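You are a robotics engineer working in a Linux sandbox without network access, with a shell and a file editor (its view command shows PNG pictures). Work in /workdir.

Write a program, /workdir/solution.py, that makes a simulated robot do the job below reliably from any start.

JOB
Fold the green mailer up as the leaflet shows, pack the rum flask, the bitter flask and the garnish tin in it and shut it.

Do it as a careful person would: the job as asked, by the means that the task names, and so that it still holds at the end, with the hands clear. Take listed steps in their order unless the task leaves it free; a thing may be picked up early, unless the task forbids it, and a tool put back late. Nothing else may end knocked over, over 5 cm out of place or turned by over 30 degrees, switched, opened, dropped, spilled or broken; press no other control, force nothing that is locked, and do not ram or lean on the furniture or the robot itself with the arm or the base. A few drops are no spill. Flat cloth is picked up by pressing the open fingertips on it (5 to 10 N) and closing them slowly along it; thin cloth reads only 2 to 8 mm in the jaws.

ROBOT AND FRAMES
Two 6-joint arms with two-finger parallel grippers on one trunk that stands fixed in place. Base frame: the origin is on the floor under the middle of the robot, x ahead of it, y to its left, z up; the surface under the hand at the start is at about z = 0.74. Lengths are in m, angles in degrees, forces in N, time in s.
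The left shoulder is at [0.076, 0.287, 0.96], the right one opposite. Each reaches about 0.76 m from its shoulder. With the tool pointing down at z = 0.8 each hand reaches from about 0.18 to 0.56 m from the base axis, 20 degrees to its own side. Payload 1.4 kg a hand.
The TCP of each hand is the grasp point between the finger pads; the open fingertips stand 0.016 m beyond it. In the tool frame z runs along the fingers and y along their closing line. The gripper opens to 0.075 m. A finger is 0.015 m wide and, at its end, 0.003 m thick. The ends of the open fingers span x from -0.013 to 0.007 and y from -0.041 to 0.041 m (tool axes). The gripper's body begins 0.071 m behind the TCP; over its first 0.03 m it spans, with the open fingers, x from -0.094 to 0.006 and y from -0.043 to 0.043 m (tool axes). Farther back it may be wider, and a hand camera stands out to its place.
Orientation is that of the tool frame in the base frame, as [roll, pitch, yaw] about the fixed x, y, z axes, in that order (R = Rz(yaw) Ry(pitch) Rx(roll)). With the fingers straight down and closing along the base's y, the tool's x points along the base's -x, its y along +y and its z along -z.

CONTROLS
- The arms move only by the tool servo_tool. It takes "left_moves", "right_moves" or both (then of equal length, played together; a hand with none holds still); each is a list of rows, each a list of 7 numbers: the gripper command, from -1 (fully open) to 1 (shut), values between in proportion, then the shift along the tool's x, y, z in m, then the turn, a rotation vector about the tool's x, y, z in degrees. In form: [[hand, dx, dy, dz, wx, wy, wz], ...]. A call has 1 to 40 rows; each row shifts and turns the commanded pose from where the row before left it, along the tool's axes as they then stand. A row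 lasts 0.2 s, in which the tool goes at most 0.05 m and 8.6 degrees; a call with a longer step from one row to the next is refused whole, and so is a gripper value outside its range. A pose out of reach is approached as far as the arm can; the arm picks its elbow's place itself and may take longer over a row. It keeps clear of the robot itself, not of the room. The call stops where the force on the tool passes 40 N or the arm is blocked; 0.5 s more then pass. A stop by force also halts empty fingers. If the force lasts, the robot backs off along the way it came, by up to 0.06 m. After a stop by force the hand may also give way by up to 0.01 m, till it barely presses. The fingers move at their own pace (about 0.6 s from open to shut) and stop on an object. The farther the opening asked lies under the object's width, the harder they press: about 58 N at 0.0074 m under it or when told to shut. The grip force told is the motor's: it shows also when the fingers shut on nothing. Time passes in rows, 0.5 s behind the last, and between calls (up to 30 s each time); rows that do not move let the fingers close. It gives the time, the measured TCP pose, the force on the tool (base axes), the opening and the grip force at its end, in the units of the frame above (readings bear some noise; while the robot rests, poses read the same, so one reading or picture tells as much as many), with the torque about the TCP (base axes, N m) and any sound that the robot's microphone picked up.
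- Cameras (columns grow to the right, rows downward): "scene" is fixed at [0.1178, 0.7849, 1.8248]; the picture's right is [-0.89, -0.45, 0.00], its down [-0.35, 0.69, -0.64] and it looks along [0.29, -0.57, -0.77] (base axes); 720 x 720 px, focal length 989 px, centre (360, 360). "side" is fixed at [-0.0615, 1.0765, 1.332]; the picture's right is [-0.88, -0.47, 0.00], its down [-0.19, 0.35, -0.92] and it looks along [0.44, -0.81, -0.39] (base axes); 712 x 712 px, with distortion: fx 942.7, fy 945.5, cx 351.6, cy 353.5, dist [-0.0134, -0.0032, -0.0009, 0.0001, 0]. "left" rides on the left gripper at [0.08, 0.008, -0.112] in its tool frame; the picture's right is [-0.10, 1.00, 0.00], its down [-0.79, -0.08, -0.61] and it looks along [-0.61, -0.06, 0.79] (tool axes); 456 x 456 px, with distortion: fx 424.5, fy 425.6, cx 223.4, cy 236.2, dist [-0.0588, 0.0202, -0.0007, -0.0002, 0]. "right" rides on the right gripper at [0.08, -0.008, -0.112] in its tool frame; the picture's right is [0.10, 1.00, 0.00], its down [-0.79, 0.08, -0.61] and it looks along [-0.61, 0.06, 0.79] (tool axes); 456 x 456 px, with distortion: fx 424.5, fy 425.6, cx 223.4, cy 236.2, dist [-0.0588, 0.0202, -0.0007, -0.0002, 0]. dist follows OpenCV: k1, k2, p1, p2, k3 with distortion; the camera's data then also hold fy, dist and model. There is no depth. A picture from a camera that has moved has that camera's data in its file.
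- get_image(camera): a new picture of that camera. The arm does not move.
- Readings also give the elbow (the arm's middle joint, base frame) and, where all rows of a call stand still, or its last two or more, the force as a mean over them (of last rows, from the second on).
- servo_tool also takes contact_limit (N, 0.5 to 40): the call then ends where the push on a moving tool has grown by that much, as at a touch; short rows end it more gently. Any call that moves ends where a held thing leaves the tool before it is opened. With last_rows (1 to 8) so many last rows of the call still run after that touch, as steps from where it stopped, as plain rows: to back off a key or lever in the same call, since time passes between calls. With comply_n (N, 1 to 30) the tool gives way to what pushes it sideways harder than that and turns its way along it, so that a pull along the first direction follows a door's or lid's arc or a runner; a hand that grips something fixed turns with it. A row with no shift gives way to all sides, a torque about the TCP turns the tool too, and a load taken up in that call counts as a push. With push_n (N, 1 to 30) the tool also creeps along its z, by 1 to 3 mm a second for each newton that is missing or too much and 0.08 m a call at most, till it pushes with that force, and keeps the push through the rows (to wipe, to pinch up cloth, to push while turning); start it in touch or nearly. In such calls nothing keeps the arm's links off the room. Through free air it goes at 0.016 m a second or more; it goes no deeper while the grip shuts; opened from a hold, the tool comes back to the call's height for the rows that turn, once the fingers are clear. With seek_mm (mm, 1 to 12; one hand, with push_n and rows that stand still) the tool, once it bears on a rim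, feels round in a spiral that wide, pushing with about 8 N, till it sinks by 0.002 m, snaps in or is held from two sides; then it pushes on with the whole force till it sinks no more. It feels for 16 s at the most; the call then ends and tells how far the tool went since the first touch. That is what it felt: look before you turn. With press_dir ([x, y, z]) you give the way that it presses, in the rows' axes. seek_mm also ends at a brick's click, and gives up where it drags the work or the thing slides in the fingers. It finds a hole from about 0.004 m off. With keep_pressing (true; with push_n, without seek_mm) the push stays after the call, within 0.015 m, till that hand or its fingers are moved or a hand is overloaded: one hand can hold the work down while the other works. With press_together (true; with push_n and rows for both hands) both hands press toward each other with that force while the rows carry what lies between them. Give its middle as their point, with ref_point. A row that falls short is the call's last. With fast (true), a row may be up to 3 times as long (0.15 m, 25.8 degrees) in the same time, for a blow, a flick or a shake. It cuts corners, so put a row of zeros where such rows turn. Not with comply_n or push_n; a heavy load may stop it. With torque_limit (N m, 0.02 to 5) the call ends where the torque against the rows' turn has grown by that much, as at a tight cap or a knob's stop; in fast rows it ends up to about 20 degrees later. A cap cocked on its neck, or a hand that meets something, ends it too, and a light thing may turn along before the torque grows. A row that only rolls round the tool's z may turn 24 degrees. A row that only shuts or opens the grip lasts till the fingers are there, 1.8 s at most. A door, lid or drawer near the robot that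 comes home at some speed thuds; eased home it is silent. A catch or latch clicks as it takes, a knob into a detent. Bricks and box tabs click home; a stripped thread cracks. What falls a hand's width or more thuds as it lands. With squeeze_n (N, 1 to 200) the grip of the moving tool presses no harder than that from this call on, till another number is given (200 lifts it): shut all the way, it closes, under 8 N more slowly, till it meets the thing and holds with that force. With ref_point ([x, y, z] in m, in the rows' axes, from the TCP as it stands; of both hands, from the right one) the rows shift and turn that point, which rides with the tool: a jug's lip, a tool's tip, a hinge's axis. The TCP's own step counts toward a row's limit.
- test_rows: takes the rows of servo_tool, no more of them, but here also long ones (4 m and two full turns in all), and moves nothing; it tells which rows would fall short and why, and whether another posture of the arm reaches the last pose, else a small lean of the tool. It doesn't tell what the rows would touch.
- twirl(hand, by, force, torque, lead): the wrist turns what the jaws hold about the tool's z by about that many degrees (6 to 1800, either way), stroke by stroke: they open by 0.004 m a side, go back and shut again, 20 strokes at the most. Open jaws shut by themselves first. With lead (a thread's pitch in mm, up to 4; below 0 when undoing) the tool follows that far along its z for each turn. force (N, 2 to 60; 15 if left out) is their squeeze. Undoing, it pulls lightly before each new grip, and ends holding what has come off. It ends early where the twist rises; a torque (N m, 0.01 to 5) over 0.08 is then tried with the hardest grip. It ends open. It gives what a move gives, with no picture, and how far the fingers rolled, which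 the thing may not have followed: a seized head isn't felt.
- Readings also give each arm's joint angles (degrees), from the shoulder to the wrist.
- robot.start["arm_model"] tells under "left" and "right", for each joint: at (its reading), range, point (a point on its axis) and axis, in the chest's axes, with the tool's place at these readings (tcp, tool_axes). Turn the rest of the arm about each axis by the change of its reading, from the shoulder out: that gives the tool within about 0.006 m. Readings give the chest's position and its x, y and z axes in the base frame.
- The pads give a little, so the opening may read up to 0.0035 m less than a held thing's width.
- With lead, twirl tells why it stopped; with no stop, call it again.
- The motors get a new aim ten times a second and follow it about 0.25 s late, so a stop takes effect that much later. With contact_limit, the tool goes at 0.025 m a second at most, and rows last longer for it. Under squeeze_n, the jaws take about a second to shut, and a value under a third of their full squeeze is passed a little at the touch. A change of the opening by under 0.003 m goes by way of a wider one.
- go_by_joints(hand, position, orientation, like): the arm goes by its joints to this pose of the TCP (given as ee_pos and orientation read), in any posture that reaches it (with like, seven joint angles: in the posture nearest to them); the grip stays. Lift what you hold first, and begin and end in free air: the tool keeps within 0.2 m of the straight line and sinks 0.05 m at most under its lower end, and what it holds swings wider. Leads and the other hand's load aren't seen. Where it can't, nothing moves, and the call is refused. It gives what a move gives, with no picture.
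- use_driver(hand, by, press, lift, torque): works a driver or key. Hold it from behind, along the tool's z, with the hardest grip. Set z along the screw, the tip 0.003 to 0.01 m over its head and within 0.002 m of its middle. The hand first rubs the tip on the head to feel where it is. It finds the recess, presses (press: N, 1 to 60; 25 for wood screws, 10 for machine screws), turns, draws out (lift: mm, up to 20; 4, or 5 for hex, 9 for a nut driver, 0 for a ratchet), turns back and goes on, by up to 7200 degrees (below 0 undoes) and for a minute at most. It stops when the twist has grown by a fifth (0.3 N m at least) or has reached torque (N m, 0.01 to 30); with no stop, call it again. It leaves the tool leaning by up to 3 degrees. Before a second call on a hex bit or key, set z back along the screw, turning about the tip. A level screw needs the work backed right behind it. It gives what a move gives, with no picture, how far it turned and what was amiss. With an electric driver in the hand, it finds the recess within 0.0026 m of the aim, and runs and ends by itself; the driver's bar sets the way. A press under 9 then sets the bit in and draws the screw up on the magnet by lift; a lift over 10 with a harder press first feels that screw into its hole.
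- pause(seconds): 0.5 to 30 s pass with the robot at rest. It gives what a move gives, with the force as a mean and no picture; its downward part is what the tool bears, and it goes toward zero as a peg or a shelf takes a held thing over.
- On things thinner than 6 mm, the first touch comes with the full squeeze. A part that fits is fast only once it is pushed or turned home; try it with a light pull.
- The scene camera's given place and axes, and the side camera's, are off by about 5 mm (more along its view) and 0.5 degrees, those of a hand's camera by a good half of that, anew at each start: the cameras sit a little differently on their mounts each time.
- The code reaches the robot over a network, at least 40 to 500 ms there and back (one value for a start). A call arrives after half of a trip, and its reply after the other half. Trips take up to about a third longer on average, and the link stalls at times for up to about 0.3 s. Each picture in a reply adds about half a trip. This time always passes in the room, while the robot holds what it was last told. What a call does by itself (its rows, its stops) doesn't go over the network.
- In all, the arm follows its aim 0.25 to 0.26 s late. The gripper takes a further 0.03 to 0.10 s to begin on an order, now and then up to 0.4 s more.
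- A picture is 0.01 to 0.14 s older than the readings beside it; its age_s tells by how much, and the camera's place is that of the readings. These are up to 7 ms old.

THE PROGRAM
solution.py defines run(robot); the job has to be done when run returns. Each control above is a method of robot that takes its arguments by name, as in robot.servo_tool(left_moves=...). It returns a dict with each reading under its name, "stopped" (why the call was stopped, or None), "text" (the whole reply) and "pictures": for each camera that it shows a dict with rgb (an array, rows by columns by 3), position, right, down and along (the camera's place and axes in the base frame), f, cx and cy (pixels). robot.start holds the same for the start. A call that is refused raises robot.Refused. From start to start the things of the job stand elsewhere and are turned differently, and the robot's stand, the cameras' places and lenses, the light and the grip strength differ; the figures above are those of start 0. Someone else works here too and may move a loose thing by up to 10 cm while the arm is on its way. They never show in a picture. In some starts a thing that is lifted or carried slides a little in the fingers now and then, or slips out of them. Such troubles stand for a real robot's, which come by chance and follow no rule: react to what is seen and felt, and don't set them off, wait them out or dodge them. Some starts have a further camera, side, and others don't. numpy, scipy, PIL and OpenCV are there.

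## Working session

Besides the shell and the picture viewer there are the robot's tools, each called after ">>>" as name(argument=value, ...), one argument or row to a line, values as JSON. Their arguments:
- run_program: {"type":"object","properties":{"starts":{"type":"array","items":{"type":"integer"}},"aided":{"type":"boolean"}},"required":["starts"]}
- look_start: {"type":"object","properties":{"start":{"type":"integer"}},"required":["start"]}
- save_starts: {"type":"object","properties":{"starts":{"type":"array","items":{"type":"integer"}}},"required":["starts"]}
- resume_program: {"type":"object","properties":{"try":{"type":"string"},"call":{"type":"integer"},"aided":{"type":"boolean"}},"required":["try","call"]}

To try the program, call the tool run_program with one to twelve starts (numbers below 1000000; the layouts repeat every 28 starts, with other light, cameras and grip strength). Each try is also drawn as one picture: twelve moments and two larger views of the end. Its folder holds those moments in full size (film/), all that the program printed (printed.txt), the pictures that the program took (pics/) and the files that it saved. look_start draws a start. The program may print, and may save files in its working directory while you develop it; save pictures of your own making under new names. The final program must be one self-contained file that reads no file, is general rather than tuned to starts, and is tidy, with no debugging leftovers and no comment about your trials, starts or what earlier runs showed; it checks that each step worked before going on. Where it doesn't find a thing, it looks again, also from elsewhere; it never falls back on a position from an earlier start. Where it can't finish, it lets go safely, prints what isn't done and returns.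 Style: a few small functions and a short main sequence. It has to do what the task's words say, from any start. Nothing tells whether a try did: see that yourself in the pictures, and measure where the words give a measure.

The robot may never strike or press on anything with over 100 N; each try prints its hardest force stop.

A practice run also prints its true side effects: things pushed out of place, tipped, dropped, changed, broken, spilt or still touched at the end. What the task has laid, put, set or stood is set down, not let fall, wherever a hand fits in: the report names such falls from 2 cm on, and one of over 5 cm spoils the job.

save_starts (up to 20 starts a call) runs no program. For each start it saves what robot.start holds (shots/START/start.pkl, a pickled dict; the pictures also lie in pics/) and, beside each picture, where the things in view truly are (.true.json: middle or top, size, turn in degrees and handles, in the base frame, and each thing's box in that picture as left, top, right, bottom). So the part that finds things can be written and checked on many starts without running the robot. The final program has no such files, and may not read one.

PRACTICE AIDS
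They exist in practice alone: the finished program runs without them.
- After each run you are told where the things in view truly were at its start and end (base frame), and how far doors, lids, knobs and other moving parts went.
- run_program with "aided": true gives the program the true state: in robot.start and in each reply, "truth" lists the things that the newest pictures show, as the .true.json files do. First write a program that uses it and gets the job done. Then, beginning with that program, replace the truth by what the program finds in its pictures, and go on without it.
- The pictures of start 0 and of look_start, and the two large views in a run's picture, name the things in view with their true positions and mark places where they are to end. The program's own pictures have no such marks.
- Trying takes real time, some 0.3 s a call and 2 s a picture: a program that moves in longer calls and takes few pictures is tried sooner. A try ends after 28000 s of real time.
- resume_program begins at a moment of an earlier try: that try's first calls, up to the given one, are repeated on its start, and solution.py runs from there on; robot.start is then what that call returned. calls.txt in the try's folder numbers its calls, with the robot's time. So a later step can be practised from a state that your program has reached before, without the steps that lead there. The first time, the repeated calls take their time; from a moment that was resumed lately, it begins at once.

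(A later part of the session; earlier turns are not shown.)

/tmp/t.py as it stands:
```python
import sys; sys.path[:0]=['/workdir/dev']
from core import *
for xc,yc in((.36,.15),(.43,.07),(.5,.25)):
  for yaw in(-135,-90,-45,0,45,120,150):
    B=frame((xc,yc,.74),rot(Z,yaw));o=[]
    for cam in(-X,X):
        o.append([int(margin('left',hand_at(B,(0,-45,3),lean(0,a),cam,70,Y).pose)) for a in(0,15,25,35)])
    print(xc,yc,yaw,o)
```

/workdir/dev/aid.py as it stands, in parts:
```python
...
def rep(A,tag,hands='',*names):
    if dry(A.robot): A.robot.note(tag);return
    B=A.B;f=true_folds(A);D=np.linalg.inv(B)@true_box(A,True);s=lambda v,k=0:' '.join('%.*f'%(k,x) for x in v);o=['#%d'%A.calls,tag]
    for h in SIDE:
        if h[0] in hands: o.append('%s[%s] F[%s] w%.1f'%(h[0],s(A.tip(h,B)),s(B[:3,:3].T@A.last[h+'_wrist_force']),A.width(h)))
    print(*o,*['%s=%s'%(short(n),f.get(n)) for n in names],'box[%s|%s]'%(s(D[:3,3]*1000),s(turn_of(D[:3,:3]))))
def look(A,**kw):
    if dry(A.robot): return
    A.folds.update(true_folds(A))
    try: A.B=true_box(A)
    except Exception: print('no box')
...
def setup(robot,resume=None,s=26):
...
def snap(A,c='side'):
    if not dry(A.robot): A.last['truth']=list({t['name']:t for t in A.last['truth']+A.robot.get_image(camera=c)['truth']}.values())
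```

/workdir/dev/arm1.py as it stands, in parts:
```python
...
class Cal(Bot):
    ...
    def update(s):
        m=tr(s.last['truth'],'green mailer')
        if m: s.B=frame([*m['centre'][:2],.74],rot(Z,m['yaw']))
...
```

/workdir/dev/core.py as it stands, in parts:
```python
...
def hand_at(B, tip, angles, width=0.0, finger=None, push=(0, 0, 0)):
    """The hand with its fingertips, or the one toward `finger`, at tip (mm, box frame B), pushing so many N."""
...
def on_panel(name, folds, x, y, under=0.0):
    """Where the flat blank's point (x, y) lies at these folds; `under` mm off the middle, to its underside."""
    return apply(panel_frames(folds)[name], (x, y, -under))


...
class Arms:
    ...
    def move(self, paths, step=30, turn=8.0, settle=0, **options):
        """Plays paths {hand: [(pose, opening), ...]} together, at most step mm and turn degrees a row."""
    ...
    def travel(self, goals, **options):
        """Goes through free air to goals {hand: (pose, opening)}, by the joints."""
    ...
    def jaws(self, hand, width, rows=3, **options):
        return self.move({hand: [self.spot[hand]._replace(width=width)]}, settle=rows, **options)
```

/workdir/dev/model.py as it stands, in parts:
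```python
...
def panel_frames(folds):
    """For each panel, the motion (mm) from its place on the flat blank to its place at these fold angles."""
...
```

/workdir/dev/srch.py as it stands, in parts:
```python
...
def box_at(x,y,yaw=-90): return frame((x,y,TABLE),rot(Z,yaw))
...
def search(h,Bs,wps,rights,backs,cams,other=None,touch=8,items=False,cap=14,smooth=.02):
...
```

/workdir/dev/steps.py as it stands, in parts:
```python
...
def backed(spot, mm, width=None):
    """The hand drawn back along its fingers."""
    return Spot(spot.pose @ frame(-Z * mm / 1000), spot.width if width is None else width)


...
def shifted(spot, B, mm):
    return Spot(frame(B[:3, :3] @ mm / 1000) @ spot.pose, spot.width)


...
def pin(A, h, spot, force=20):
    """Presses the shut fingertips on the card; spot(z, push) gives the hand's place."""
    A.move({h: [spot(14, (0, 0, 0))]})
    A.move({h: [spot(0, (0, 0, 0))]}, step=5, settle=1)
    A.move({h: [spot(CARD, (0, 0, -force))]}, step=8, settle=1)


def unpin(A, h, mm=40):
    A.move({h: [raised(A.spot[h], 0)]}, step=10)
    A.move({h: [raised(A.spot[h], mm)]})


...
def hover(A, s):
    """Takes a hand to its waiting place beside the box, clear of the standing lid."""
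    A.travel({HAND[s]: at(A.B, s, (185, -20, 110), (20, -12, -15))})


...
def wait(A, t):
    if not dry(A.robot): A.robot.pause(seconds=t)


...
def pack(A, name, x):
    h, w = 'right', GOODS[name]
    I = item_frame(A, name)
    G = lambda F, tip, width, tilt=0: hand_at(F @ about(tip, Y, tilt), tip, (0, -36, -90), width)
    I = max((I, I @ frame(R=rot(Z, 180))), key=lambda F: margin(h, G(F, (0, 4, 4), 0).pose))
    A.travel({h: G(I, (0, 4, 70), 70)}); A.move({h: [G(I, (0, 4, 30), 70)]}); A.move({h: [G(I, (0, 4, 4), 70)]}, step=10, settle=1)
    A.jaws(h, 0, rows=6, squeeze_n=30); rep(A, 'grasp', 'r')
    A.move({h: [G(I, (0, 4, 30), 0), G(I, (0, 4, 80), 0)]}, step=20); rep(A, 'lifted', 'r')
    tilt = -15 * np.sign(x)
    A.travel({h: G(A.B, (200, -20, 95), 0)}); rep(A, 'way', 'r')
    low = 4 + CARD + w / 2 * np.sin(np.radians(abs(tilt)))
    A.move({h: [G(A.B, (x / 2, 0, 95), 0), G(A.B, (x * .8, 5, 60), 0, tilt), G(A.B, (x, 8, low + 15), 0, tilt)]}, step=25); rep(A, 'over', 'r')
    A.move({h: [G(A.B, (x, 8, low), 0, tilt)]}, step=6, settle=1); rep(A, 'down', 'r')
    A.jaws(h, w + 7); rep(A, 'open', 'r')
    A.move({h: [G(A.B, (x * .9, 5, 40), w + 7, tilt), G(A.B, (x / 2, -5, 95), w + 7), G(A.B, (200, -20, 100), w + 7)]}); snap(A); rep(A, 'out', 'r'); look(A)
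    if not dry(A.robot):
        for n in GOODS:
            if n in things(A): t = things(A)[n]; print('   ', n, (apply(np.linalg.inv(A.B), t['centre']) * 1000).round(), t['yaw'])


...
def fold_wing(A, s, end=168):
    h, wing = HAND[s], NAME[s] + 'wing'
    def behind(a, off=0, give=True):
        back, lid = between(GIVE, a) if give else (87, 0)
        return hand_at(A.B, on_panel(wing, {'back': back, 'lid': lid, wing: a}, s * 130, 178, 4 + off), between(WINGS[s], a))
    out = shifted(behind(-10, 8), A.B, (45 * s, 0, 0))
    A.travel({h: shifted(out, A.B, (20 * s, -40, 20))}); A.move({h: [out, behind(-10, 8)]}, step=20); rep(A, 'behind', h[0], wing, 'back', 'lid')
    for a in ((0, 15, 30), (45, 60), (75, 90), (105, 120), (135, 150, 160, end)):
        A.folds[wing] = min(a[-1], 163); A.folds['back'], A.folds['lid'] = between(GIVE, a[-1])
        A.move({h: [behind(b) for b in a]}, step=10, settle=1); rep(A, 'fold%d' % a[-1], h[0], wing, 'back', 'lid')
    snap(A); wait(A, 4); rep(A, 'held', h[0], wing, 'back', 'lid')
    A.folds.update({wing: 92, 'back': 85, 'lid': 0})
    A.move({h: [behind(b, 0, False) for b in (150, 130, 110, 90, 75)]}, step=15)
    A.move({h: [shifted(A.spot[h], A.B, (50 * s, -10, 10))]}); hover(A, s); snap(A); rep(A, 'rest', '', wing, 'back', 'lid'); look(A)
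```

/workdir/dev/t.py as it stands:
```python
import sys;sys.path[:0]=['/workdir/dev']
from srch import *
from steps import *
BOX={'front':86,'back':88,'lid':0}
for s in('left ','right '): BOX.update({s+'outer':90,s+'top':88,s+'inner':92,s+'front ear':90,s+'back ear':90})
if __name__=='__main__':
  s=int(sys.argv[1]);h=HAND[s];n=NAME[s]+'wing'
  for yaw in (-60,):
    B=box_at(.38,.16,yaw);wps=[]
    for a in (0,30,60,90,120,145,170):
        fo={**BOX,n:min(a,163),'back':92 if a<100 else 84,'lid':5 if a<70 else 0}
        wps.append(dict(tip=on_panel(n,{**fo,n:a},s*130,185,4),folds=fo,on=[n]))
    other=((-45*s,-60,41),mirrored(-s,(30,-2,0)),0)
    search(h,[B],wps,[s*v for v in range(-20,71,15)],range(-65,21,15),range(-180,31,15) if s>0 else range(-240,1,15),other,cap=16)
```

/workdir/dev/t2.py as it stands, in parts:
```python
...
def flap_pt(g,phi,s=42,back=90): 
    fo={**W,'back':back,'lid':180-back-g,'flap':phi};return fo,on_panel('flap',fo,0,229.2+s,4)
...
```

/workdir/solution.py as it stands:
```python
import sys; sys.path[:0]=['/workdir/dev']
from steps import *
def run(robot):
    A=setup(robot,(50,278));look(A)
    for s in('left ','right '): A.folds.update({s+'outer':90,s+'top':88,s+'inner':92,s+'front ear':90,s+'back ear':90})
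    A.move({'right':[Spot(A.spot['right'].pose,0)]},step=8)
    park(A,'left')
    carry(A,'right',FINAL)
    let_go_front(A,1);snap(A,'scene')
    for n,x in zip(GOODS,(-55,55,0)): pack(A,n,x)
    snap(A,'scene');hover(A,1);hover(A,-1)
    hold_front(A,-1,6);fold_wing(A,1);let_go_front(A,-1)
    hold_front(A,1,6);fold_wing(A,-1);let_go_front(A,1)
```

>>> resume_program(
  try="050_start26",
  call=278,
  aided=true,
)

```text
start 26: the program ran to its end; ended at 758 s after 94 calls; force stops 0; side effects: none; picture: runs/051_start26/film.png
truly, at the start (base frame, m): green mailer middle [0.434, 0.072, 0.741], turned -97.0 degrees; rum flask middle [0.603, -0.36, 0.76], turned 101.0 degrees; green mailer inside top [0.437, 0.071, 0.743], turned -97.0 degrees; bitter flask middle [0.585, -0.27, 0.76], turned 97.0 degrees; garnish tin middle [0.567, -0.18, 0.759], turned 104.0 degrees; green mailer front wall middle [0.346, 0.082, 0.741], turned to 0.0 degrees (shut 90.0, open 0.0); green mailer right front ear middle [0.334, -0.038, 0.741], turned to -0.0 degrees (shut 90.0, open 0.0); green mailer left front ear middle [0.361, 0.201, 0.741], turned to -0.0 degrees (shut 90.0, open 0.0); green mailer right outer wall middle [0.419, -0.058, 0.741], turned to -0.0 degrees (shut 90.0, open 0.0); green mailer right wall top middle [0.415, -0.092, 0.741], turned to 0.0 degrees (shut 90.0, open 0.0); green mailer right inner wall middle [0.411, -0.126, 0.741], turned to 0.0 degrees (shut 90.0, open 0.0); green mailer left outer wall middle [0.448, 0.201, 0.741], turned to -0.0 degrees (shut 90.0, open 0.0); green mailer back wall middle [0.521, 0.062, 0.741], turned to -0.0 degrees (shut 90.0, open 0.0); green mailer right back ear middle [0.506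, -0.057, 0.741], turned to 0.0 degrees (shut 90.0, open 0.0); green mailer left wall top middle [0.452, 0.235, 0.741], turned to 0.0 degrees (shut 90.0, open 0.0); green mailer left inner wall middle [0.456, 0.269, 0.741], turned to 0.0 degrees (shut 90.0, open 0.0)
truly, at the end (base frame, m): green mailer middle [0.38, 0.164, 0.741], turned -60.0 degrees; rum flask middle [0.353, 0.219, 0.753], turned 115.0 degrees; green mailer inside top [0.383, 0.166, 0.743], turned -60.0 degrees; bitter flask middle [0.411, 0.115, 0.753], turned 120.0 degrees; garnish tin middle [0.382, 0.167, 0.752], turned 121.0 degrees; green mailer right wall top middle [0.427, 0.081, 0.805], turned to 82.4 degrees (shut 90.0, open 0.0); green mailer left wall top middle [0.333, 0.246, 0.805], turned to 87.1 degrees (shut 90.0, open 0.0); green mailer right lid wing middle [0.457, 0.112, 0.861], turned to 100.9 degrees (shut 90.0, open 0.0); green mailer left lid wing middle [0.375, 0.256, 0.861], turned to 101.1 degrees (shut 90.0, open 0.0); green mailer right outer wall middle [0.429, 0.078, 0.773], turned to 89.6 degrees (shut 90.0, open 0.0); green mailer right front ear middle [0.398, 0.065, 0.773], turned to 89.5 degrees (shut 90.0, open 0.0); green mailer left outer wall middle [0.331, 0.249, 0.773], turned to 89.5 degrees (shut 90.0, open 0.0); green mailer left front ear middle [0.304, 0.23, 0.773], turned to 89.5 degrees (shut 90.0, open 0.0); green mailer right inner wall middle [0.425, 0.084, 0.774], turned to 96.9 degrees (shut 90.0, open 0.0); green mailer left inner wall middle [0.335, 0.243, 0.774], turned to 92.3 degrees (shut 90.0, open 0.0); green mailer right back ear middle [0.456, 0.097, 0.773], turned to 89.5 degrees (shut 90.0, open 0.0)
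truly, parts that move: green mailer front wall turns from 90 (shut) to 0 (open) degrees: 0 at the start, 0 to 87.2 on the way, 87.2 at the end; green mailer right front ear turns from 90 (shut) to 0 (open) degrees: -0 at the start, -0 to 89.5 on the way, 89.5 at the end; green mailer left front ear turns from 90 (shut) to 0 (open) degrees: -0 at the start, -0 to 90 on the way, 89.5 at the end; green mailer right outer wall turns from 90 (shut) to 0 (open) degrees: -0 at the start, -0 to 89.6 on the way, 89.6 at the end; green mailer right wall top turns from 90 (shut) to 0 (open) degrees: 0 at the start, 0 to 82.4 on the way, 82.4 at the end; green mailer right inner wall turns from 90 (shut) to 0 (open) degrees: 0 at the start, 0 to 98.5 on the way, 96.9 at the end; green mailer left outer wall turns from 90 (shut) to 0 (open) degrees: -0 at the start, -0 to 90.4 on the way, 89.5 at the end; green mailer back wall turns from 90 (shut) to 0 (open) degrees: -0 at the start, -0 to 87.6 on the way, 86.9 at the end
309 open r[52 9 17] F[0 -1 -1] w48.7 box[-0 0 -0|0 -0 0]
#311 out r[199 -19 100] F[-1 6 -1] w48.7 box[-0 0 0|0 0 0]
    rum flask [-51.   2.  13.] 120.0
    bitter flask [54.  2. 13.] 119.0
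    garnish tin [402.  48.  19.] 92.0
#316 grasp r[403 55 15] F[1 3 1] w47.4 box[-0 -0 -0|-0 0 -0]
#317 lifted r[403 52 87] F[3 8 -2] w47.4 box[-0 -0 -0|-0 0 -0]
#318 way r[199 -19 94] F[-1 6 -1] w47.4 box[-0 0 0|0 0 -0]
#319 over r[-3 9 23] F[0 -1 0] w47.4 box[0 -0 -0|0 -0 -0]
#320 down r[-3 12 12] F[-0 -0 4] w47.4 box[0 -0 -1|-0 0 -0]
#321 open r[-4 12 13] F[-0 0 0] w55.4 box[0 -0 -1|-0 0 -0]
#323 out r[198 -18 99] F[-1 -0 1] w55.4 box[-0 0 0|0 0 -0]
    rum flask [-62.   4.  13.] 115.0
    bitter flask [58.  3. 13.] 120.0
    garnish tin [-2.  3. 12.] 120.0
#329 clamp l[-46 -59 43] F[-0 -2 0] w2.6 fr=86.2 box[0 -0 -0|0 -0 0]
#331 held l[-47 -58 42] F[0 -1 10] w2.6 fr=86.8 box[-0 0 -0|0 -0 -0]
#333 behind r[125 83 122] F[0 6 1] w0.1 rwing=-0.2 bk=86.7 lid=None box[-0 0 -0|-0 -0 0]
#334 fold30 r[125 38 122] F[1 7 -1] w0.1 rwing=19.1 bk=None lid=None box[0 0 0|1 -0 0]
#335 fold60 r[115 24 120] F[1 7 -1] w0.1 rwing=47.5 bk=None lid=None box[0 -0 -0|0 -0 0]
#336 fold90 r[95 19 122] F[3 -2 -0] w0.1 rwing=81.9 bk=None lid=None box[0 -0 -0|0 -0 0]
#337 fold120 r[70 32 126] F[3 -3 -0] w0.1 rwing=123.8 bk=None lid=-3.8 box[-0 0 -0|0 -0 0]
#338 fold168 r[44 66 123] F[1 -3 1] w0.1 rwing=172.0 bk=None lid=-6.2 box[-0 2 0|1 -0 1]
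#340 held r[44 66 123] F[1 -3 1] w0.1 rwing=172.0 bk=None lid=-6.2 box[-0 2 0|1 -0 1]
#344 rest rwing=101.0 bk=87.6 lid=None box[-0 2 -0|0 -0 0]
#349 let go fr=None bk=None box[0 0 0|-0 -0 0]
#352 clamp r[45 -58 44] F[2 -7 2] w2.5 fr=83.7 box[0 -0 -0|0 -0 0]
#354 held r[45 -57 43] F[2 -5 8] w2.5 fr=86.8 box[-0 -0 -0|-0 0 0]
#356 behind l[-128 81 123] F[-2 3 0] w0.0 lwing=0.9 bk=87.6 lid=None box[-0 0 -0|0 0 -0]
#357 fold30 l[-128 34 121] F[-1 -1 1] w0.0 lwing=20.7 bk=None lid=None box[-0 -0 -0|-0 0 -0]
#358 fold60 l[-115 20 119] F[-3 4 -0] w0.0 lwing=49.3 bk=None lid=None box[-0 -0 -0|-0 0 -0]
#359 fold90 l[-94 17 122] F[-3 2 -1] w0.0 lwing=87.1 bk=None lid=None box[-0 -0 -0|0 0 -0]
#360 fold120 l[-72 30 126] F[-2 -4 1] w0.0 lwing=126.7 bk=None lid=-2.9 box[-0 0 -0|0 0 -0]
#361 fold168 l[-46 63 121] F[-1 -1 3] w0.0 lwing=172.0 bk=87.0 lid=-5.7 box[-1 0 0|0 0 -0]
#363 held l[-46 63 121] F[-1 -1 3] w0.0 lwing=172.0 bk=87.0 lid=-5.7 box[-0 1 -0|0 0 -0]
#367 rest lwing=101.1 bk=86.9 lid=None box[-0 0 -0|-0 0 -0]
#372 let go fr=None bk=None box[-0 0 -0|0 0 0]
```

```bash
cd /workdir; python3 - <<'E'
s=open('dev/steps.py').read()
s=s.replace('''    for a in ((0, 15, 30), (45, 60), (75, 90), (105, 120), (135, 150, 160, end)):''','''    for a in ((0, 15, 30, 45, 60, 75, 90, 105, 120), (135, 150, 160, end)):''')
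s=s.replace("    snap(A); wait(A, 4); rep(A, 'held', h[0], wing, 'back', 'lid')\n","")
s=s.replace("A.jaws(h, w + 7); rep","A.jaws(h, w + 4); rep").replace("w + 7, tilt","w + 4, tilt")
s+='''

def crease_flap(A, h='left', end=95, hold=5):
    back = A.folds['back'] = 87
    R = lambda a, w=0: hand_at(A.B, on_panel('flap', {'back': back, 'flap': a}, 0, 229.2 + 22), (-15, 90 - back - a, 180), w)
    A.travel({h: shifted(backed(R(0, 50), 50), A.B, (-90, -40, 0))}); A.move({h: [backed(R(0, 50), 50), R(0, 50)]}, step=15, settle=1)
    A.jaws(h, 0, squeeze_n=200); rep(A, 'clamp', h[0], 'flap', 'lid', 'back')
    for a in ((10, 20, 30, 40, 50), (60, 70, 80, end)):
        A.folds['flap'] = a[-1]
        A.move({h: [R(b) for b in a]}, turn=5, settle=1); rep(A, 'fold%d' % a[-1], h[0], 'flap', 'lid', 'back')
    snap(A); wait(A, hold); rep(A, 'held', h[0], 'flap', 'lid', 'back')
    A.folds['flap'] = 52
    A.move({h: [R(b) for b in (80, 65, 52)]}); A.jaws(h, 35); A.move({h: [backed(A.spot[h], 55)]})
    hover(A, -1); snap(A); rep(A, 'rest', '', 'flap', 'lid', 'back'); look(A)


def shut(A):
    stop = lambda z, push, y=64: hand_at(A.B, (0, y, z), (-30, 40, -150), push=push)
    A.travel({'left': shifted(stop(70, (0, 0, 0)), A.B, (-170, 0, 20))}); A.move({'left': [shifted(stop(60, (0, 0, 0)), A.B, (-110, 35, 0)), stop(25, (0, 0, 0), 85)]})
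    pin(A, 'left', lambda z, push: stop(z - CARD, push), 10); rep(A, 'backstop', 'l', 'flap', 'lid', 'back')
    back, N = 87, ('flap', 'lid', 'back', 'front', 'left wing', 'right wing')
    F = lambda g, phi, off=0, s=42: hand_at(A.B, on_panel('flap', {'back': back, 'lid': 180 - back - g, 'flap': phi}, 0, 229.2 + s, 4 + off), (10, -30, 0))
    g0, p0 = 180 - A.folds['back'] - A.folds['lid'], A.folds['flap']
    A.travel({'right': shifted(F(g0, p0, 30), A.B, (60, 0, 0))}); A.move({'right': [F(g0, p0, 30), F(g0, p0, 5)]}, step=15); rep(A, 'on', 'r', *N)
    for k in (((g0, p0), (90, 62), (88, 75)), ((82, 83), (75, 90)), ((65, 93), (55, 95)), ((45, 100), (35, 104)), ((30, 105), (26, 105)), ((23, 104),)):
        A.folds.update(lid=180 - back - k[-1][0], flap=k[-1][1])
        A.move({'right': [F(*v) for v in k]}, step=8, settle=1); rep(A, 'shut%d' % k[-1][0], 'r', *N)
    snap(A)
    A.move({'right': [shifted(A.spot['right'], A.B, (0, -20, 5))]}, step=8, settle=1); snap(A); rep(A, 'off', 'r', *N); look(A)
    g0 = 180 - A.folds['back'] - A.folds['lid']
    L = lambda g, off=0, f=0: hand_at(A.B, on_panel('lid', {'back': back, 'lid': 180 - back - g}, 0, 212, 2 + off), (10, -10, 0), push=(0, 0, -f))
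    A.move({'right': [shifted(L(g0, 25), A.B, (0, -35, 0)), L(g0, 20)]}, step=20)
    for k in ((g0, g0 * .75, g0 / 2), (g0 / 4, 0)):
        A.folds.update(lid=180 - back - k[-1], flap=92)
        A.move({'right': [L(g) for g in k]}, step=6, settle=1); rep(A, 'press%d' % k[-1], 'r', *N)
    A.move({'right': [L(0, 0, 10)]}, settle=2); rep(A, 'pressed', 'r', *N); wait(A, 10)
    A.move({'right': [L(0, 40)]}, step=10); unpin(A, 'left', 10); A.move({'left': [stop(25, (0, 0, 0), 85), stop(90, (0, 0, 0), 90)]})
    hover(A, 1); hover(A, -1); snap(A); snap(A, 'scene'); rep(A, 'end', '', *N)
'''
open('dev/steps.py','w').write(s)
E
cat >> solution.py <<'E'
    crease_flap(A);shut(A)
E
python3 dev/dry.py | awk 'NF>2'
```

```text
  12 let go 
  86 behind rjoint:3
  91 fold120 rjoint:6
  98 rest r/right wing:6
 103 let go 
 115 behind ljoint:4
 128 rest l/left wing:5
 133 let go 
 147 fold95 ljoint:4
 162 backstop ljoint:3 ltable:7
 166 on rjoint:4 hands:-4
 168 shut88 hands:-2
 182 press11 rjoint:6
 196 end ljoint:3
```

```bash
cd /workdir; cat > /tmp/s.py <<'E'
import sys;sys.path[:0]=['/workdir/dev']
from t2 import *
B=box_at(.38,.16,-60)
for x in(0,-25):
  for ra in((10,-30,0),(30,-30,0),(30,-15,-30)):
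    wps=[dict(tip=(x,64,1),folds={**W,'back':87,'flap':50},on=['back'],other=(flap_pt(93,50)[1]+(0,0,20),ra,0))]
    print(x,ra);search('left',[B],wps,range(-70,1,10),range(0,41,10),range(-240,-89,15),None,cap=20)
E
python3 /tmp/s.py
```

```text
0 (10, -30, 0)
   [ 0 64  1] (-30, 40, -150) 5 table ['']
0 (30, -30, 0)
   [ 0 64  1] (-20, 40, -165) 6 body ['']
0 (30, -15, -30)
   [ 0 64  1] (-20, 40, -165) 6 body ['']
-25 (10, -30, 0)
   [-25  64   1] (-30, 40, -150) 5 table ['']
-25 (30, -30, 0)
   [-25  64   1] (-20, 40, -165) 6 body ['']
-25 (30, -15, -30)
   [-25  64   1] (-20, 40, -165) 6 body ['']
```

```bash
cd /workdir; sed -i 's/hand_at(A.B, (0, y, z), (-30, 40, -150)/hand_at(A.B, (-20, y, z), (-30, 40, -150)/; s/229.2 + s, 4 + off), (10, -30, 0))/229.2 + s, 4 + off), (20, -30, 0))/' dev/steps.py; python3 dev/dry.py | awk 'NF>2'
```

```text
  12 let go 
  86 behind rjoint:3
  91 fold120 rjoint:6
  98 rest r/right wing:6
 103 let go 
 115 behind ljoint:4
 128 rest l/left wing:5
 133 let go 
 147 fold95 ljoint:4
 162 backstop ljoint:3 ltable:7
 166 on rjoint:6
 182 press11 rjoint:6
 195 end ljoint:3
```

>>> resume_program(
  try="050_start26",
  call=278,
  aided=true,
)

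```text
start 26: the program ran to its end; ended at 827 s after 125 calls; force stops 0; side effects: none; picture: runs/052_start26/film.png
truly, at the start (base frame, m): green mailer middle [0.434, 0.072, 0.741], turned -97.0 degrees; rum flask middle [0.603, -0.36, 0.76], turned 101.0 degrees; green mailer inside top [0.437, 0.071, 0.743], turned -97.0 degrees; bitter flask middle [0.585, -0.27, 0.76], turned 97.0 degrees; garnish tin middle [0.567, -0.18, 0.759], turned 104.0 degrees; green mailer front wall middle [0.346, 0.082, 0.741], turned to 0.0 degrees (shut 90.0, open 0.0); green mailer right front ear middle [0.334, -0.038, 0.741], turned to -0.0 degrees (shut 90.0, open 0.0); green mailer left front ear middle [0.361, 0.201, 0.741], turned to -0.0 degrees (shut 90.0, open 0.0); green mailer right outer wall middle [0.419, -0.058, 0.741], turned to -0.0 degrees (shut 90.0, open 0.0); green mailer right wall top middle [0.415, -0.092, 0.741], turned to 0.0 degrees (shut 90.0, open 0.0); green mailer right inner wall middle [0.411, -0.126, 0.741], turned to 0.0 degrees (shut 90.0, open 0.0); green mailer left outer wall middle [0.448, 0.201, 0.741], turned to -0.0 degrees (shut 90.0, open 0.0); green mailer back wall middle [0.521, 0.062, 0.741], turned to -0.0 degrees (shut 90.0, open 0.0); green mailer right back ear middle [0.506, -0.057, 0.741], turned to 0.0 degrees (shut 90.0, open 0.0); green mailer left wall top middle [0.452, 0.235, 0.741], turned to 0.0 degrees (shut 90.0, open 0.0); green mailer left inner wall middle [0.456, 0.269, 0.741], turned to 0.0 degrees (shut 90.0, open 0.0)
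truly, at the end (base frame, m): green mailer middle [0.445, 0.179, 0.741], turned -43.0 degrees; rum flask middle [0.402, 0.222, 0.753], turned 135.0 degrees; green mailer inside top [0.448, 0.182, 0.743], turned -43.0 degrees; garnish tin middle [0.445, 0.18, 0.752], turned 138.0 degrees; green mailer right front ear middle [0.491, 0.089, 0.773], turned to 89.5 degrees (shut 90.0, open 0.0); green mailer right wall top middle [0.514, 0.113, 0.805], turned to 82.8 degrees (shut 90.0, open 0.0); green mailer right lid wing middle [0.513, 0.124, 0.825], turned to 90.3 degrees (shut 90.0, open 0.0); green mailer left wall top middle [0.376, 0.244, 0.805], turned to 86.8 degrees (shut 90.0, open 0.0); green mailer left lid wing middle [0.387, 0.244, 0.825], turned to 90.3 degrees (shut 90.0, open 0.0); green mailer right outer wall middle [0.517, 0.111, 0.773], turned to 89.5 degrees (shut 90.0, open 0.0); green mailer right inner wall middle [0.511, 0.116, 0.774], turned to 96.5 degrees (shut 90.0, open 0.0); green mailer left outer wall middle [0.373, 0.247, 0.773], turned to 89.5 degrees (shut 90.0, open 0.0); green mailer left front ear middle [0.353, 0.22, 0.773], turned to 89.5 degrees (shut 90.0, open 0.0); green mailer tuck flap middle [0.415, 0.147, 0.871], turned to 60.0 degrees (shut 90.0, open 0.0); green mailer left inner wall middle [0.379, 0.242, 0.774], turned to 92.6 degrees (shut 90.0, open 0.0); green mailer left back ear middle [0.4, 0.27, 0.774], turned to 89.4 degrees (shut 90.0, open 0.0)
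truly, parts that move: green mailer front wall turns from 90 (shut) to 0 (open) degrees: 0 at the start, 0 to 87.2 on the way, 85.8 at the end; green mailer right front ear turns from 90 (shut) to 0 (open) degrees: -0 at the start, -0 to 89.5 on the way, 89.5 at the end; green mailer left front ear turns from 90 (shut) to 0 (open) degrees: -0 at the start, -0 to 89.5 on the way, 89.5 at the end; green mailer right outer wall turns from 90 (shut) to 0 (open) degrees: -0 at the start, -0 to 89.6 on the way, 89.5 at the end; green mailer right wall top turns from 90 (shut) to 0 (open) degrees: 0 at the start, 0 to 82.8 on the way, 82.8 at the end; green mailer right inner wall turns from 90 (shut) to 0 (open) degrees: 0 at the start, 0 to 98.4 on the way, 96.5 at the end; green mailer left outer wall turns from 90 (shut) to 0 (open) degrees: -0 at the start, -0 to 89.6 on the way, 89.5 at the end; green mailer back wall turns from 90 (shut) to 0 (open) degrees: -0 at the start, -0 to 89.8 on the way, 83.7 at the end
 -59 43] F[-0 -0 1] w2.6 fr=83.7 box[0 -0 -1|0 -0 0]
#349 held r[44 -58 41] F[1 -2 7] w2.6 fr=86.9 box[0 -0 -1|0 -0 -0]
#351 behind l[-129 82 123] F[-3 3 -1] w0.1 lwing=0.9 bk=87.2 lid=None box[-0 0 -0|0 0 -0]
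#352 fold120 l[-71 30 126] F[-2 -4 -1] w0.1 lwing=127.3 bk=None lid=-3.1 box[-0 0 -0|0 0 -0]
#353 fold168 l[-47 64 121] F[-0 -2 2] w0.1 lwing=172.0 bk=86.8 lid=-5.7 box[-1 0 0|-0 0 0]
#357 rest lwing=90.7 bk=86.8 lid=None box[-0 0 -0|0 0 -0]
#362 let go fr=None bk=None box[-0 0 -0|0 0 0]
#365 clamp l[-2 66 198] F[-1 -0 0] w2.3 flap=-1.0 lid=1.0 bk=86.8 box[-0 0 1|-0 0 -0]
#366 fold50 l[-1 49 191] F[0 -0 3] w2.3 flap=49.8 lid=1.5 bk=86.8 box[0 0 2|-2 0 0]
#367 fold95 l[1 44 174] F[-0 -1 2] w2.3 flap=84.4 lid=5.3 bk=86.8 box[3 15 2|-0 1 -1]
#369 held l[1 44 174] F[-0 -1 2] w2.3 flap=84.4 lid=5.3 bk=86.8 box[3 15 2|-0 1 -1]
#374 rest flap=None lid=None bk=None box[3 12 -0|-0 0 -0]
#379 backstop l[-23 66 -3] F[1 2 6] w0.0 flap=None lid=1.1 bk=86.8 box[-0 -0 1|-1 -0 -0]
#381 on r[0 41 209] F[-4 10 2] w0.0 flap=47.8 lid=1.1 bk=86.8 fr=87.1 lwing=90.7 rwing=90.7 box[0 0 0|-0 -0 0]
#382 shut88 r[-2 24 195] F[-1 5 3] w0.0 flap=64.0 lid=6.9 bk=86.8 fr=87.1 lwing=90.7 rwing=90.6 box[0 0 0|-0 -0 0]
#383 shut75 r[-3 1 176] F[-1 3 4] w0.0 flap=80.8 lid=14.6 bk=89.4 fr=87.1 lwing=90.7 rwing=90.6 box[0 0 0|-0 -0 0]
#384 shut55 r[-2 -33 136] F[-2 2 3] w0.0 flap=92.9 lid=39.6 bk=89.8 fr=87.0 lwing=90.7 rwing=90.6 box[1 0 1|-0 -1 0]
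#385 shut35 r[-2 -50 92] F[0 -2 3] w0.0 flap=84.4 lid=64.6 bk=89.8 fr=87.0 lwing=90.7 rwing=90.6 box[-1 6 1|0 -0 1]
#386 shut26 r[-3 -53 74] F[-1 -2 4] w0.0 flap=80.9 lid=73.9 bk=89.8 fr=87.0 lwing=90.7 rwing=90.6 box[-1 6 1|0 -0 1]
#387 shut23 r[-2 -54 70] F[1 -4 7] w0.0 flap=78.2 lid=75.9 bk=89.8 fr=87.1 lwing=90.7 rwing=90.6 box[-1 6 1|0 -0 1]
#390 off r[-2 -69 73] F[-2 3 -0] w0.0 flap=61.7 lid=73.8 bk=89.8 fr=87.1 lwing=90.6 rwing=90.6 box[-1 6 1|1 -0 1]
STOP None ['right hand out of reach, approached as far as the arm can: row 5 (row 5: the arm would meet the other arm; short by 0.004 m and 0.0 degrees)']
#392 press8 r[2 -34 77] F[-3 5 4] w0.0 flap=110.5 lid=75.2 bk=89.8 fr=87.0 lwing=90.6 rwing=90.6 box[1 2 12|-10 -0 1]
#393 press0 r[3 -39 63] F[0 -1 3] w0.0 flap=102.2 lid=82.4 bk=86.2 fr=86.3 lwing=90.6 rwing=90.6 box[1 1 8|-6 -0 1]
#394 pressed r[3 -48 52] F[-1 -3 3] w0.0 flap=93.4 lid=85.8 bk=83.7 fr=85.9 lwing=90.6 rwing=90.6 box[1 1 2|-1 -0 1]
#403 end flap=60.0 lid=None bk=None fr=85.8 lwing=90.3 rwing=90.3 box[18 46 -0|1 0 16]
```

```bash
cd /workdir; head -60 runs/052_start26/printed.txt | grep -A3 "323\|rest\|out" | tail -22; ls runs/052_start26/pics | grep side.png | tail -7; python3 - <<'E'
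import cv2,glob,numpy as np
fs=sorted(glob.glob('/workdir/runs/052_start26/pics/*_side.png'))[-6:]
ims=[cv2.resize(cv2.imread(f)[220:600,170:550],(460,460)) for f in fs]
for im,f in zip(ims,fs): cv2.putText(im,f[-12:-4],(3,14),0,.5,(255,255,255),1)
cv2.imwrite('/tmp/m.png',np.vstack([np.hstack(ims[:3]),np.hstack(ims[3:])]))
E
```

```text
    bitter flask [53.  3. 13.] 120.0
    garnish tin [403.  47.  19.] 92.0
--
#323 out r[199 -18 98] F[-1 2 1] w55.5 box[-0 0 0|0 0 0]
    rum flask [-59.   3.  13.] 118.0
    bitter flask [59.  4. 13.] 123.0
    garnish tin [-0.  2. 12.] 120.0
--
#339 rest rwing=90.7 bk=87.2 lid=None box[-0 1 -0|-0 0 1]
#344 let go fr=None bk=None box[1 0 0|-0 -0 -0]
#347 clamp r[43 -59 43] F[-0 -0 1] w2.6 fr=83.7 box[0 -0 -1|0 -0 0]
#349 held r[44 -58 41] F[1 -2 7] w2.6 fr=86.9 box[0 -0 -1|0 -0 -0]
--
#357 rest lwing=90.7 bk=86.8 lid=None box[-0 0 -0|0 0 -0]
#362 let go fr=None bk=None box[-0 0 -0|0 0 0]
#365 clamp l[-2 66 198] F[-1 -0 0] w2.3 flap=-1.0 lid=1.0 bk=86.8 box[-0 0 1|-0 0 -0]
#366 fold50 l[-1 49 191] F[0 -0 3] w2.3 flap=49.8 lid=1.5 bk=86.8 box[0 0 2|-2 0 0]
--
#374 rest flap=None lid=None bk=None box[3 12 -0|-0 0 -0]
#379 backstop l[-23 66 -3] F[1 2 6] w0.0 flap=None lid=1.1 bk=86.8 box[-0 -0 1|-1 -0 -0]
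#381 on r[0 41 209] F[-4 10 2] w0.0 flap=47.8 lid=1.1 bk=86.8 fr=87.1 lwing=90.7 rwing=90.7 box[0 0 0|-0 -0 0]
#382 shut88 r[-2 24 195] F[-1 5 3] w0.0 flap=64.0 lid=6.9 bk=86.8 fr=87.1 lwing=90.7 rwing=90.6 box[0 0 0|-0 -0 0]
421_side.png
426_side.png
433_side.png
439_side.png
454_side.png
456_side.png
468_side.png
```

View /tmp/m.png

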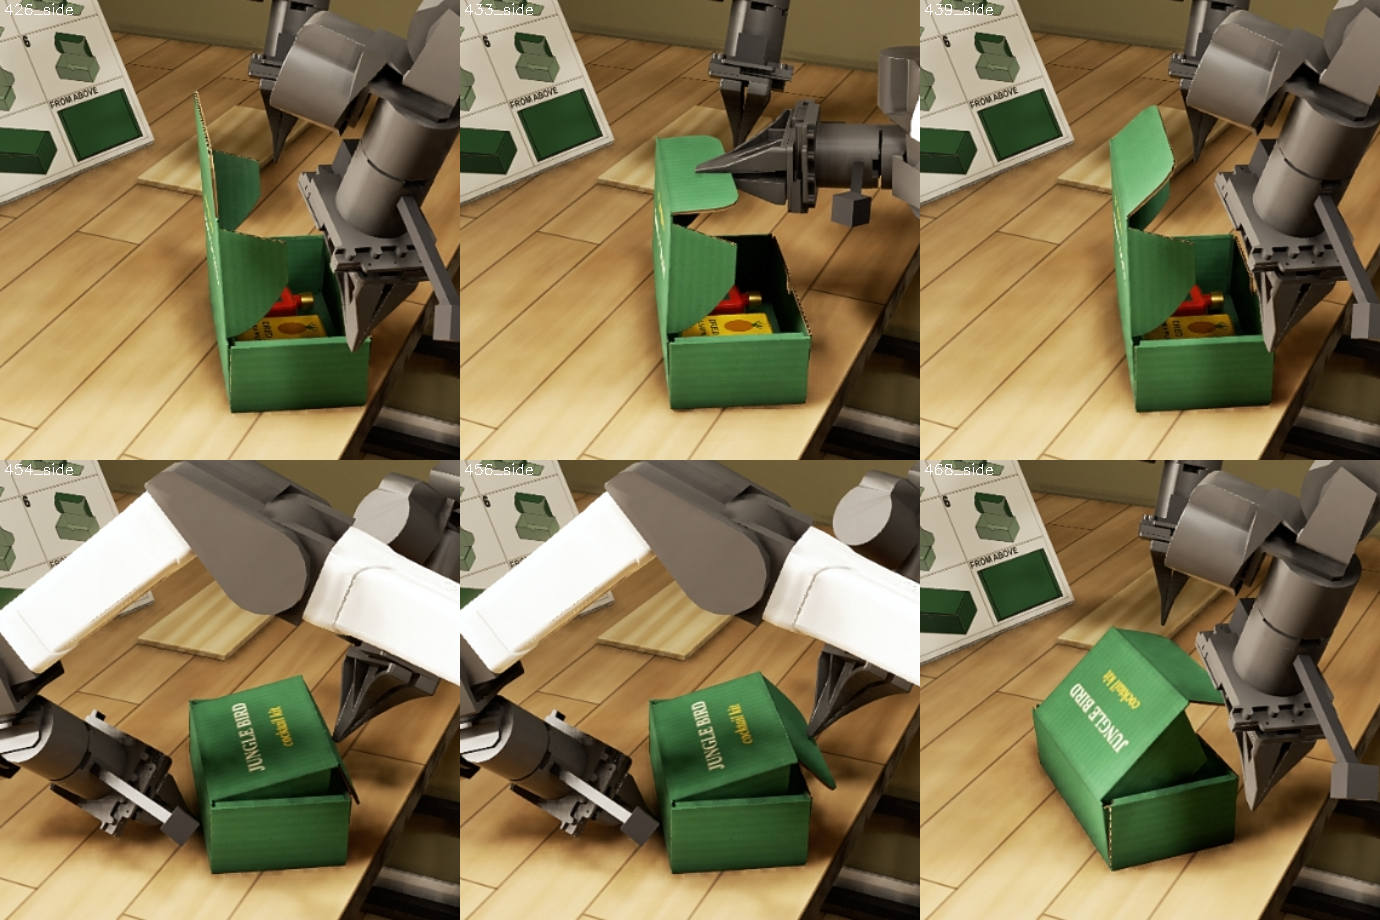

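```bash
cd /workdir; python3 - <<'E'
s=open('dev/steps.py').read()
s=s[:s.index('def shut(A):')]
s+='''def shut(A):
    stop = lambda z, y=62, x=-20, push=(0, 0, 0): hand_at(A.B, (x, y, z), (-30, 40, -150), push=push)
    way = lambda: [stop(90, 64, -190), stop(60, 100, -130), stop(25, 85), stop(10, 66)]
    A.travel({'left': way()[0]}); A.move({'left': way()[1:]}); A.move({'left': [stop(3, 60)]}, step=4, settle=1)
    A.move({'left': [stop(0, 60, push=(0, 0, -10))]}, step=8, settle=1); rep(A, 'backstop', 'l', 'flap', 'lid', 'back'); look(A)
    back, N = 88, ('flap', 'lid', 'back', 'front')
    def F(g, phi, off=0, f=0, s=45):
        folds = {'back': back, 'lid': 180 - back - g, 'flap': phi}
        return hand_at(A.B, on_panel('flap', folds, 0, 229.2 + s, 4 + off), (20, -30, 0), push=f * panel_frames(folds)['flap'][:3, 2])
    g0, p0 = 180 - A.folds['back'] - A.folds['lid'], A.folds['flap']
    A.travel({'right': shifted(F(g0, p0, 30), A.B, (60, 0, 0))}); A.move({'right': [F(g0, p0, 30), F(g0, p0, 5)]}, step=15); rep(A, 'on', 'r', *N)
    for k in (((g0, p0, 0), (75, 62, 2)), ((65, 75, 3), (55, 90, 5)), ((45, 104, 5),), ((35, 112, 5),), ((30, 112, 5), (26, 112, 5))):
        A.folds.update(lid=180 - back - k[-1][0], flap=k[-1][1])
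        A.move({'right': [F(g, phi, 0, f) for g, phi, f in k]}, step=8, settle=1); rep(A, 'shut%d' % k[-1][0], 'r', *N)
    snap(A)
    A.move({'right': [shifted(A.spot['right'], A.B, (0, -25, 6))]}, step=8, settle=1); rep(A, 'off', 'r', *N); look(A)
    A.move({'left': way()[::-1]}); hover(A, -1); snap(A); rep(A, 'left off', 'r', *N)
    g0 = 180 - A.folds['back'] - A.folds['lid']
    L = lambda g, off=0, f=0: hand_at(A.B, on_panel('lid', {'back': back, 'lid': 180 - back - g}, 0, 212, 2 + off), (10, -20, 0), push=(0, 0, -f))
    A.move({'right': [shifted(L(g0, 25), A.B, (0, -40, 0)), L(g0, 20)]}, step=20)
    for k in ((g0, g0 * .75, g0 / 2), (g0 / 4, 0)):
        A.folds.update(lid=180 - back - k[-1], flap=92)
        A.move({'right': [L(g, 0, 3) for g in k]}, step=6, settle=1); rep(A, 'press%d' % k[-1], 'r', *N)
    A.move({'right': [L(0, 0, 10)]}, settle=2); rep(A, 'pressed', 'r', *N); wait(A, 10)
    A.move({'right': [L(0, 40)]}, step=10); rep(A, 'off', 'r', *N)
    hover(A, 1); snap(A); snap(A, 'scene'); rep(A, 'end', '', *N); wait(A, 10); rep(A, 'end', '', *N)
'''
open('dev/steps.py','w').write(s)
E
cat > solution.py <<'E'
import sys; sys.path[:0]=['/workdir/dev']
from steps import *
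def run(robot):
    A=setup(robot,(52,374));look(A);A.folds['flap']=48
    shut(A)
E
python3 dev/dry.py | awk 'NF>2'
```

```text
   8 backstop ljoint:3
  12 on rjoint:7
  29 left off ljoint:3
```

>>> resume_program(
  try="052_start26",
  call=374,
  aided=true,
)

```text
start 26: the program ran to its end; ended at 838 s after 26 calls; force stops 0; side effects: none; picture: runs/053_start26/film.png
truly, at the start (base frame, m): green mailer middle [0.434, 0.072, 0.741], turned -97.0 degrees; rum flask middle [0.603, -0.36, 0.76], turned 101.0 degrees; green mailer inside top [0.437, 0.071, 0.743], turned -97.0 degrees; bitter flask middle [0.585, -0.27, 0.76], turned 97.0 degrees; garnish tin middle [0.567, -0.18, 0.759], turned 104.0 degrees; green mailer front wall middle [0.346, 0.082, 0.741], turned to 0.0 degrees (shut 90.0, open 0.0); green mailer right front ear middle [0.334, -0.038, 0.741], turned to -0.0 degrees (shut 90.0, open 0.0); green mailer left front ear middle [0.361, 0.201, 0.741], turned to -0.0 degrees (shut 90.0, open 0.0); green mailer right outer wall middle [0.419, -0.058, 0.741], turned to -0.0 degrees (shut 90.0, open 0.0); green mailer right wall top middle [0.415, -0.092, 0.741], turned to 0.0 degrees (shut 90.0, open 0.0); green mailer right inner wall middle [0.411, -0.126, 0.741], turned to 0.0 degrees (shut 90.0, open 0.0); green mailer left outer wall middle [0.448, 0.201, 0.741], turned to -0.0 degrees (shut 90.0, open 0.0); green mailer back wall middle [0.521, 0.062, 0.741], turned to -0.0 degrees (shut 90.0, open 0.0); green mailer right back ear middle [0.506, -0.057, 0.741], turned to 0.0 degrees (shut 90.0, open 0.0); green mailer left wall top middle [0.452, 0.235, 0.741], turned to 0.0 degrees (shut 90.0, open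 0.0); green mailer left inner wall middle [0.456, 0.269, 0.741], turned to 0.0 degrees (shut 90.0, open 0.0)
truly, at the end (base frame, m): green mailer middle [0.394, 0.169, 0.741], turned -60.0 degrees; rum flask middle [0.365, 0.22, 0.753], turned 119.0 degrees; bitter flask middle [0.426, 0.121, 0.753], turned 122.0 degrees; garnish tin middle [0.394, 0.169, 0.752], turned 121.0 degrees; green mailer left lid wing middle [0.365, 0.252, 0.85], turned to 90.6 degrees (shut 90.0, open 0.0); green mailer left wall top middle [0.346, 0.251, 0.805], turned to 86.8 degrees (shut 90.0, open 0.0); green mailer right lid wing middle [0.452, 0.102, 0.85], turned to 90.6 degrees (shut 90.0, open 0.0); green mailer right wall top middle [0.442, 0.087, 0.805], turned to 82.9 degrees (shut 90.0, open 0.0); green mailer left front ear middle [0.317, 0.234, 0.774], turned to 89.5 degrees (shut 90.0, open 0.0); green mailer left outer wall middle [0.345, 0.254, 0.773], turned to 89.6 degrees (shut 90.0, open 0.0); green mailer right outer wall middle [0.444, 0.084, 0.773], turned to 89.6 degrees (shut 90.0, open 0.0); green mailer right front ear middle [0.412, 0.069, 0.774], turned to 89.5 degrees (shut 90.0, open 0.0); green mailer left inner wall middle [0.348, 0.248, 0.774], turned to 92.6 degrees (shut 90.0, open 0.0); green mailer right inner wall middle [0.44, 0.09, 0.774], turned to 96.4 degrees (shut 90.0, open 0.0); green mailer tuck flap middle [0.39, 0.166, 0.916], turned to 57.7 degrees (shut 90.0, open 0.0); green mailer lid middle [0.428, 0.188, 0.857], turned to 17.1 degrees (shut 90.0, open 0.0)
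truly, parts that move: green mailer front wall turns from 90 (shut) to 0 (open) degrees: 0 at the start, 0 to 86.9 on the way, 84.6 at the end; green mailer right front ear turns from 90 (shut) to 0 (open) degrees: -0 at the start, -0 to 89.5 on the way, 89.5 at the end; green mailer left front ear turns from 90 (shut) to 0 (open) degrees: -0 at the start, -0 to 89.5 on the way, 89.5 at the end; green mailer right outer wall turns from 90 (shut) to 0 (open) degrees: -0 at the start, -0 to 89.6 on the way, 89.6 at the end; green mailer right wall top turns from 90 (shut) to 0 (open) degrees: 0 at the start, 0 to 82.9 on the way, 82.9 at the end; green mailer right inner wall turns from 90 (shut) to 0 (open) degrees: 0 at the start, 0 to 98.4 on the way, 96.4 at the end; green mailer left outer wall turns from 90 (shut) to 0 (open) degrees: -0 at the start, -0 to 89.6 on the way, 89.6 at the end; green mailer back wall turns from 90 (shut) to 0 (open) degrees: -0 at the start, -0 to 91.2 on the way, 91.1 at the end
resume left [0.1 2.3 2.1]
resume right [0.7 2.9 0.1]
#378 backstop l[-21 61 -4] F[-1 0 10] w0.0 flap=None lid=1.2 bk=87.1 box[0 -0 1|-1 -0 0]
#380 on r[3 36 213] F[4 -9 -2] w0.0 flap=47.4 lid=1.2 bk=87.1 fr=None box[0 -1 0|-0 -0 -0]
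#381 shut75 r[2 -9 186] F[-0 3 1] w0.0 flap=65.6 lid=13.0 bk=91.2 fr=None box[0 -1 0|-0 -0 -0]
#382 shut55 r[3 -39 134] F[0 -1 5] w0.0 flap=91.8 lid=36.3 bk=91.2 fr=84.8 box[0 -1 1|-0 -0 -1]
#383 shut45 r[3 -39 111] F[-0 -2 4] w0.0 flap=109.0 lid=45.7 bk=91.2 fr=84.8 box[0 -1 1|-0 -0 -0]
#384 shut35 r[4 -34 93] F[0 0 1] w0.0 flap=58.7 lid=20.2 bk=91.2 fr=84.8 box[-0 0 0|-0 -0 -0]
#385 shut26 r[4 -34 78] F[1 1 1] w0.0 flap=58.6 lid=20.2 bk=91.2 fr=84.8 box[0 0 0|-0 -0 0]
#387 off r[3 -71 73] F[-2 3 -2] w0.0 flap=58.6 lid=20.2 bk=91.2 fr=84.8 box[-0 -0 -0|0 -0 -0]
#390 left off r[3 -71 73] F[-1 2 -0] w0.0 flap=58.6 lid=20.2 bk=None fr=84.8 box[0 -0 -1|-0 -0 0]
#392 press34 r[4 -21 112] F[-2 4 0] w0.0 flap=48.4 lid=14.0 bk=91.2 fr=84.7 box[0 0 1|-0 -0 0]
#393 press0 r[4 -37 63] F[2 -3 1] w0.0 flap=84.3 lid=22.0 bk=91.2 fr=84.7 box[-0 0 0|-0 0 0]
#394 pressed r[5 -47 53] F[1 -5 3] w0.0 flap=88.4 lid=26.9 bk=None fr=84.7 box[0 -0 -1|-0 -0 0]
#396 off r[3 -33 106] F[-2 4 -0] w0.0 flap=55.8 lid=19.1 bk=91.1 fr=84.6 box[0 0 0|-0 0 0]
#399 end flap=57.7 lid=17.1 bk=None fr=None box[0 0 -0|0 0 0]
#400 end flap=57.7 lid=17.1 bk=None fr=None box[0 0 -0|0 0 0]
```

```bash
cd /workdir; python3 - <<'E'
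s=open('dev/steps.py').read()
s=s[:s.index('def shut(A):')]
s+='''def shut(A, h='left'):
    back, N, w = 88, ('flap', 'lid', 'back', 'front'), 66
    folds = lambda g, phi: {'back': back, 'lid': 180 - back - g, 'flap': phi}
    def F(g, phi, lean, off=0, f=0, s=40):
        return hand_at(A.B, on_panel('flap', folds(g, phi), 0, 229.2 + s, 1.5 + off), (0, lean, 180), w, -Y, push=(0, f * .6, -f))
    g0, p0 = 180 - A.folds['back'] - A.folds['lid'], A.folds['flap']
    A.travel({h: shifted(F(g0, p0, -15, 35), A.B, (-90, -20, 0))}); A.move({h: [F(g0, p0, -15, 30), F(g0, p0, -15, 5)]}, step=15); rep(A, 'on', h[0], *N)
    for k in (((g0, p0, -15, 0), (75, 62, -5, 2)), ((65, 75, 5, 3), (55, 88, 12, 4)), ((45, 100, 10, 5),), ((35, 108, 2, 6),), ((28, 110, -4, 6),), ((22, 108, -11, 6),)):
        A.folds.update(folds(*k[-1][:2]))
        A.move({h: [F(g, phi, lean, 0, f) for g, phi, lean, f in k]}, step=8, settle=1); rep(A, 'shut%d' % k[-1][0], h[0], *N)
    snap(A)
    L = lambda g, r, off=0, f=0: hand_at(A.B, on_panel('lid', folds(g, 0), 0, 119.5 + r, 2 + off), (0, -10, 180), w, Y, push=(0, 0, -f))
    A.move({h: [L(22, 60, 5), L(22, 90, 5)]}, step=8, settle=1); rep(A, 'off', h[0], *N)
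    for k in ((18, 12), (6, 0)):
        A.folds.update(folds(k[-1], 92))
        A.move({h: [L(g, 92, 0, 4) for g in k]}, step=6, settle=1); rep(A, 'press%d' % k[-1], h[0], *N)
    A.move({h: [L(0, 92, 0, 10)]}, settle=2); rep(A, 'pressed', h[0], *N); wait(A, 10)
    A.move({h: [L(0, 92, 40)]}, step=10); rep(A, 'off', h[0], *N)
    hover(A, -1); snap(A); snap(A, 'scene'); rep(A, 'end', '', *N); wait(A, 10); rep(A, 'end', '', *N)
'''
open('dev/steps.py','w').write(s)
E
python3 dev/dry.py | awk 'NF>2'
```

```text
  10 shut55 hands:6
  12 shut45 hands:5
  13 shut35 hands:7
  14 shut28 hands:-1
  15 shut22 hands:-8
  18 off hands:-4
  19 press12 hands:-2
  21 press0 hands:-16
  22 pressed hands:-16
  23 off hands:-10
```

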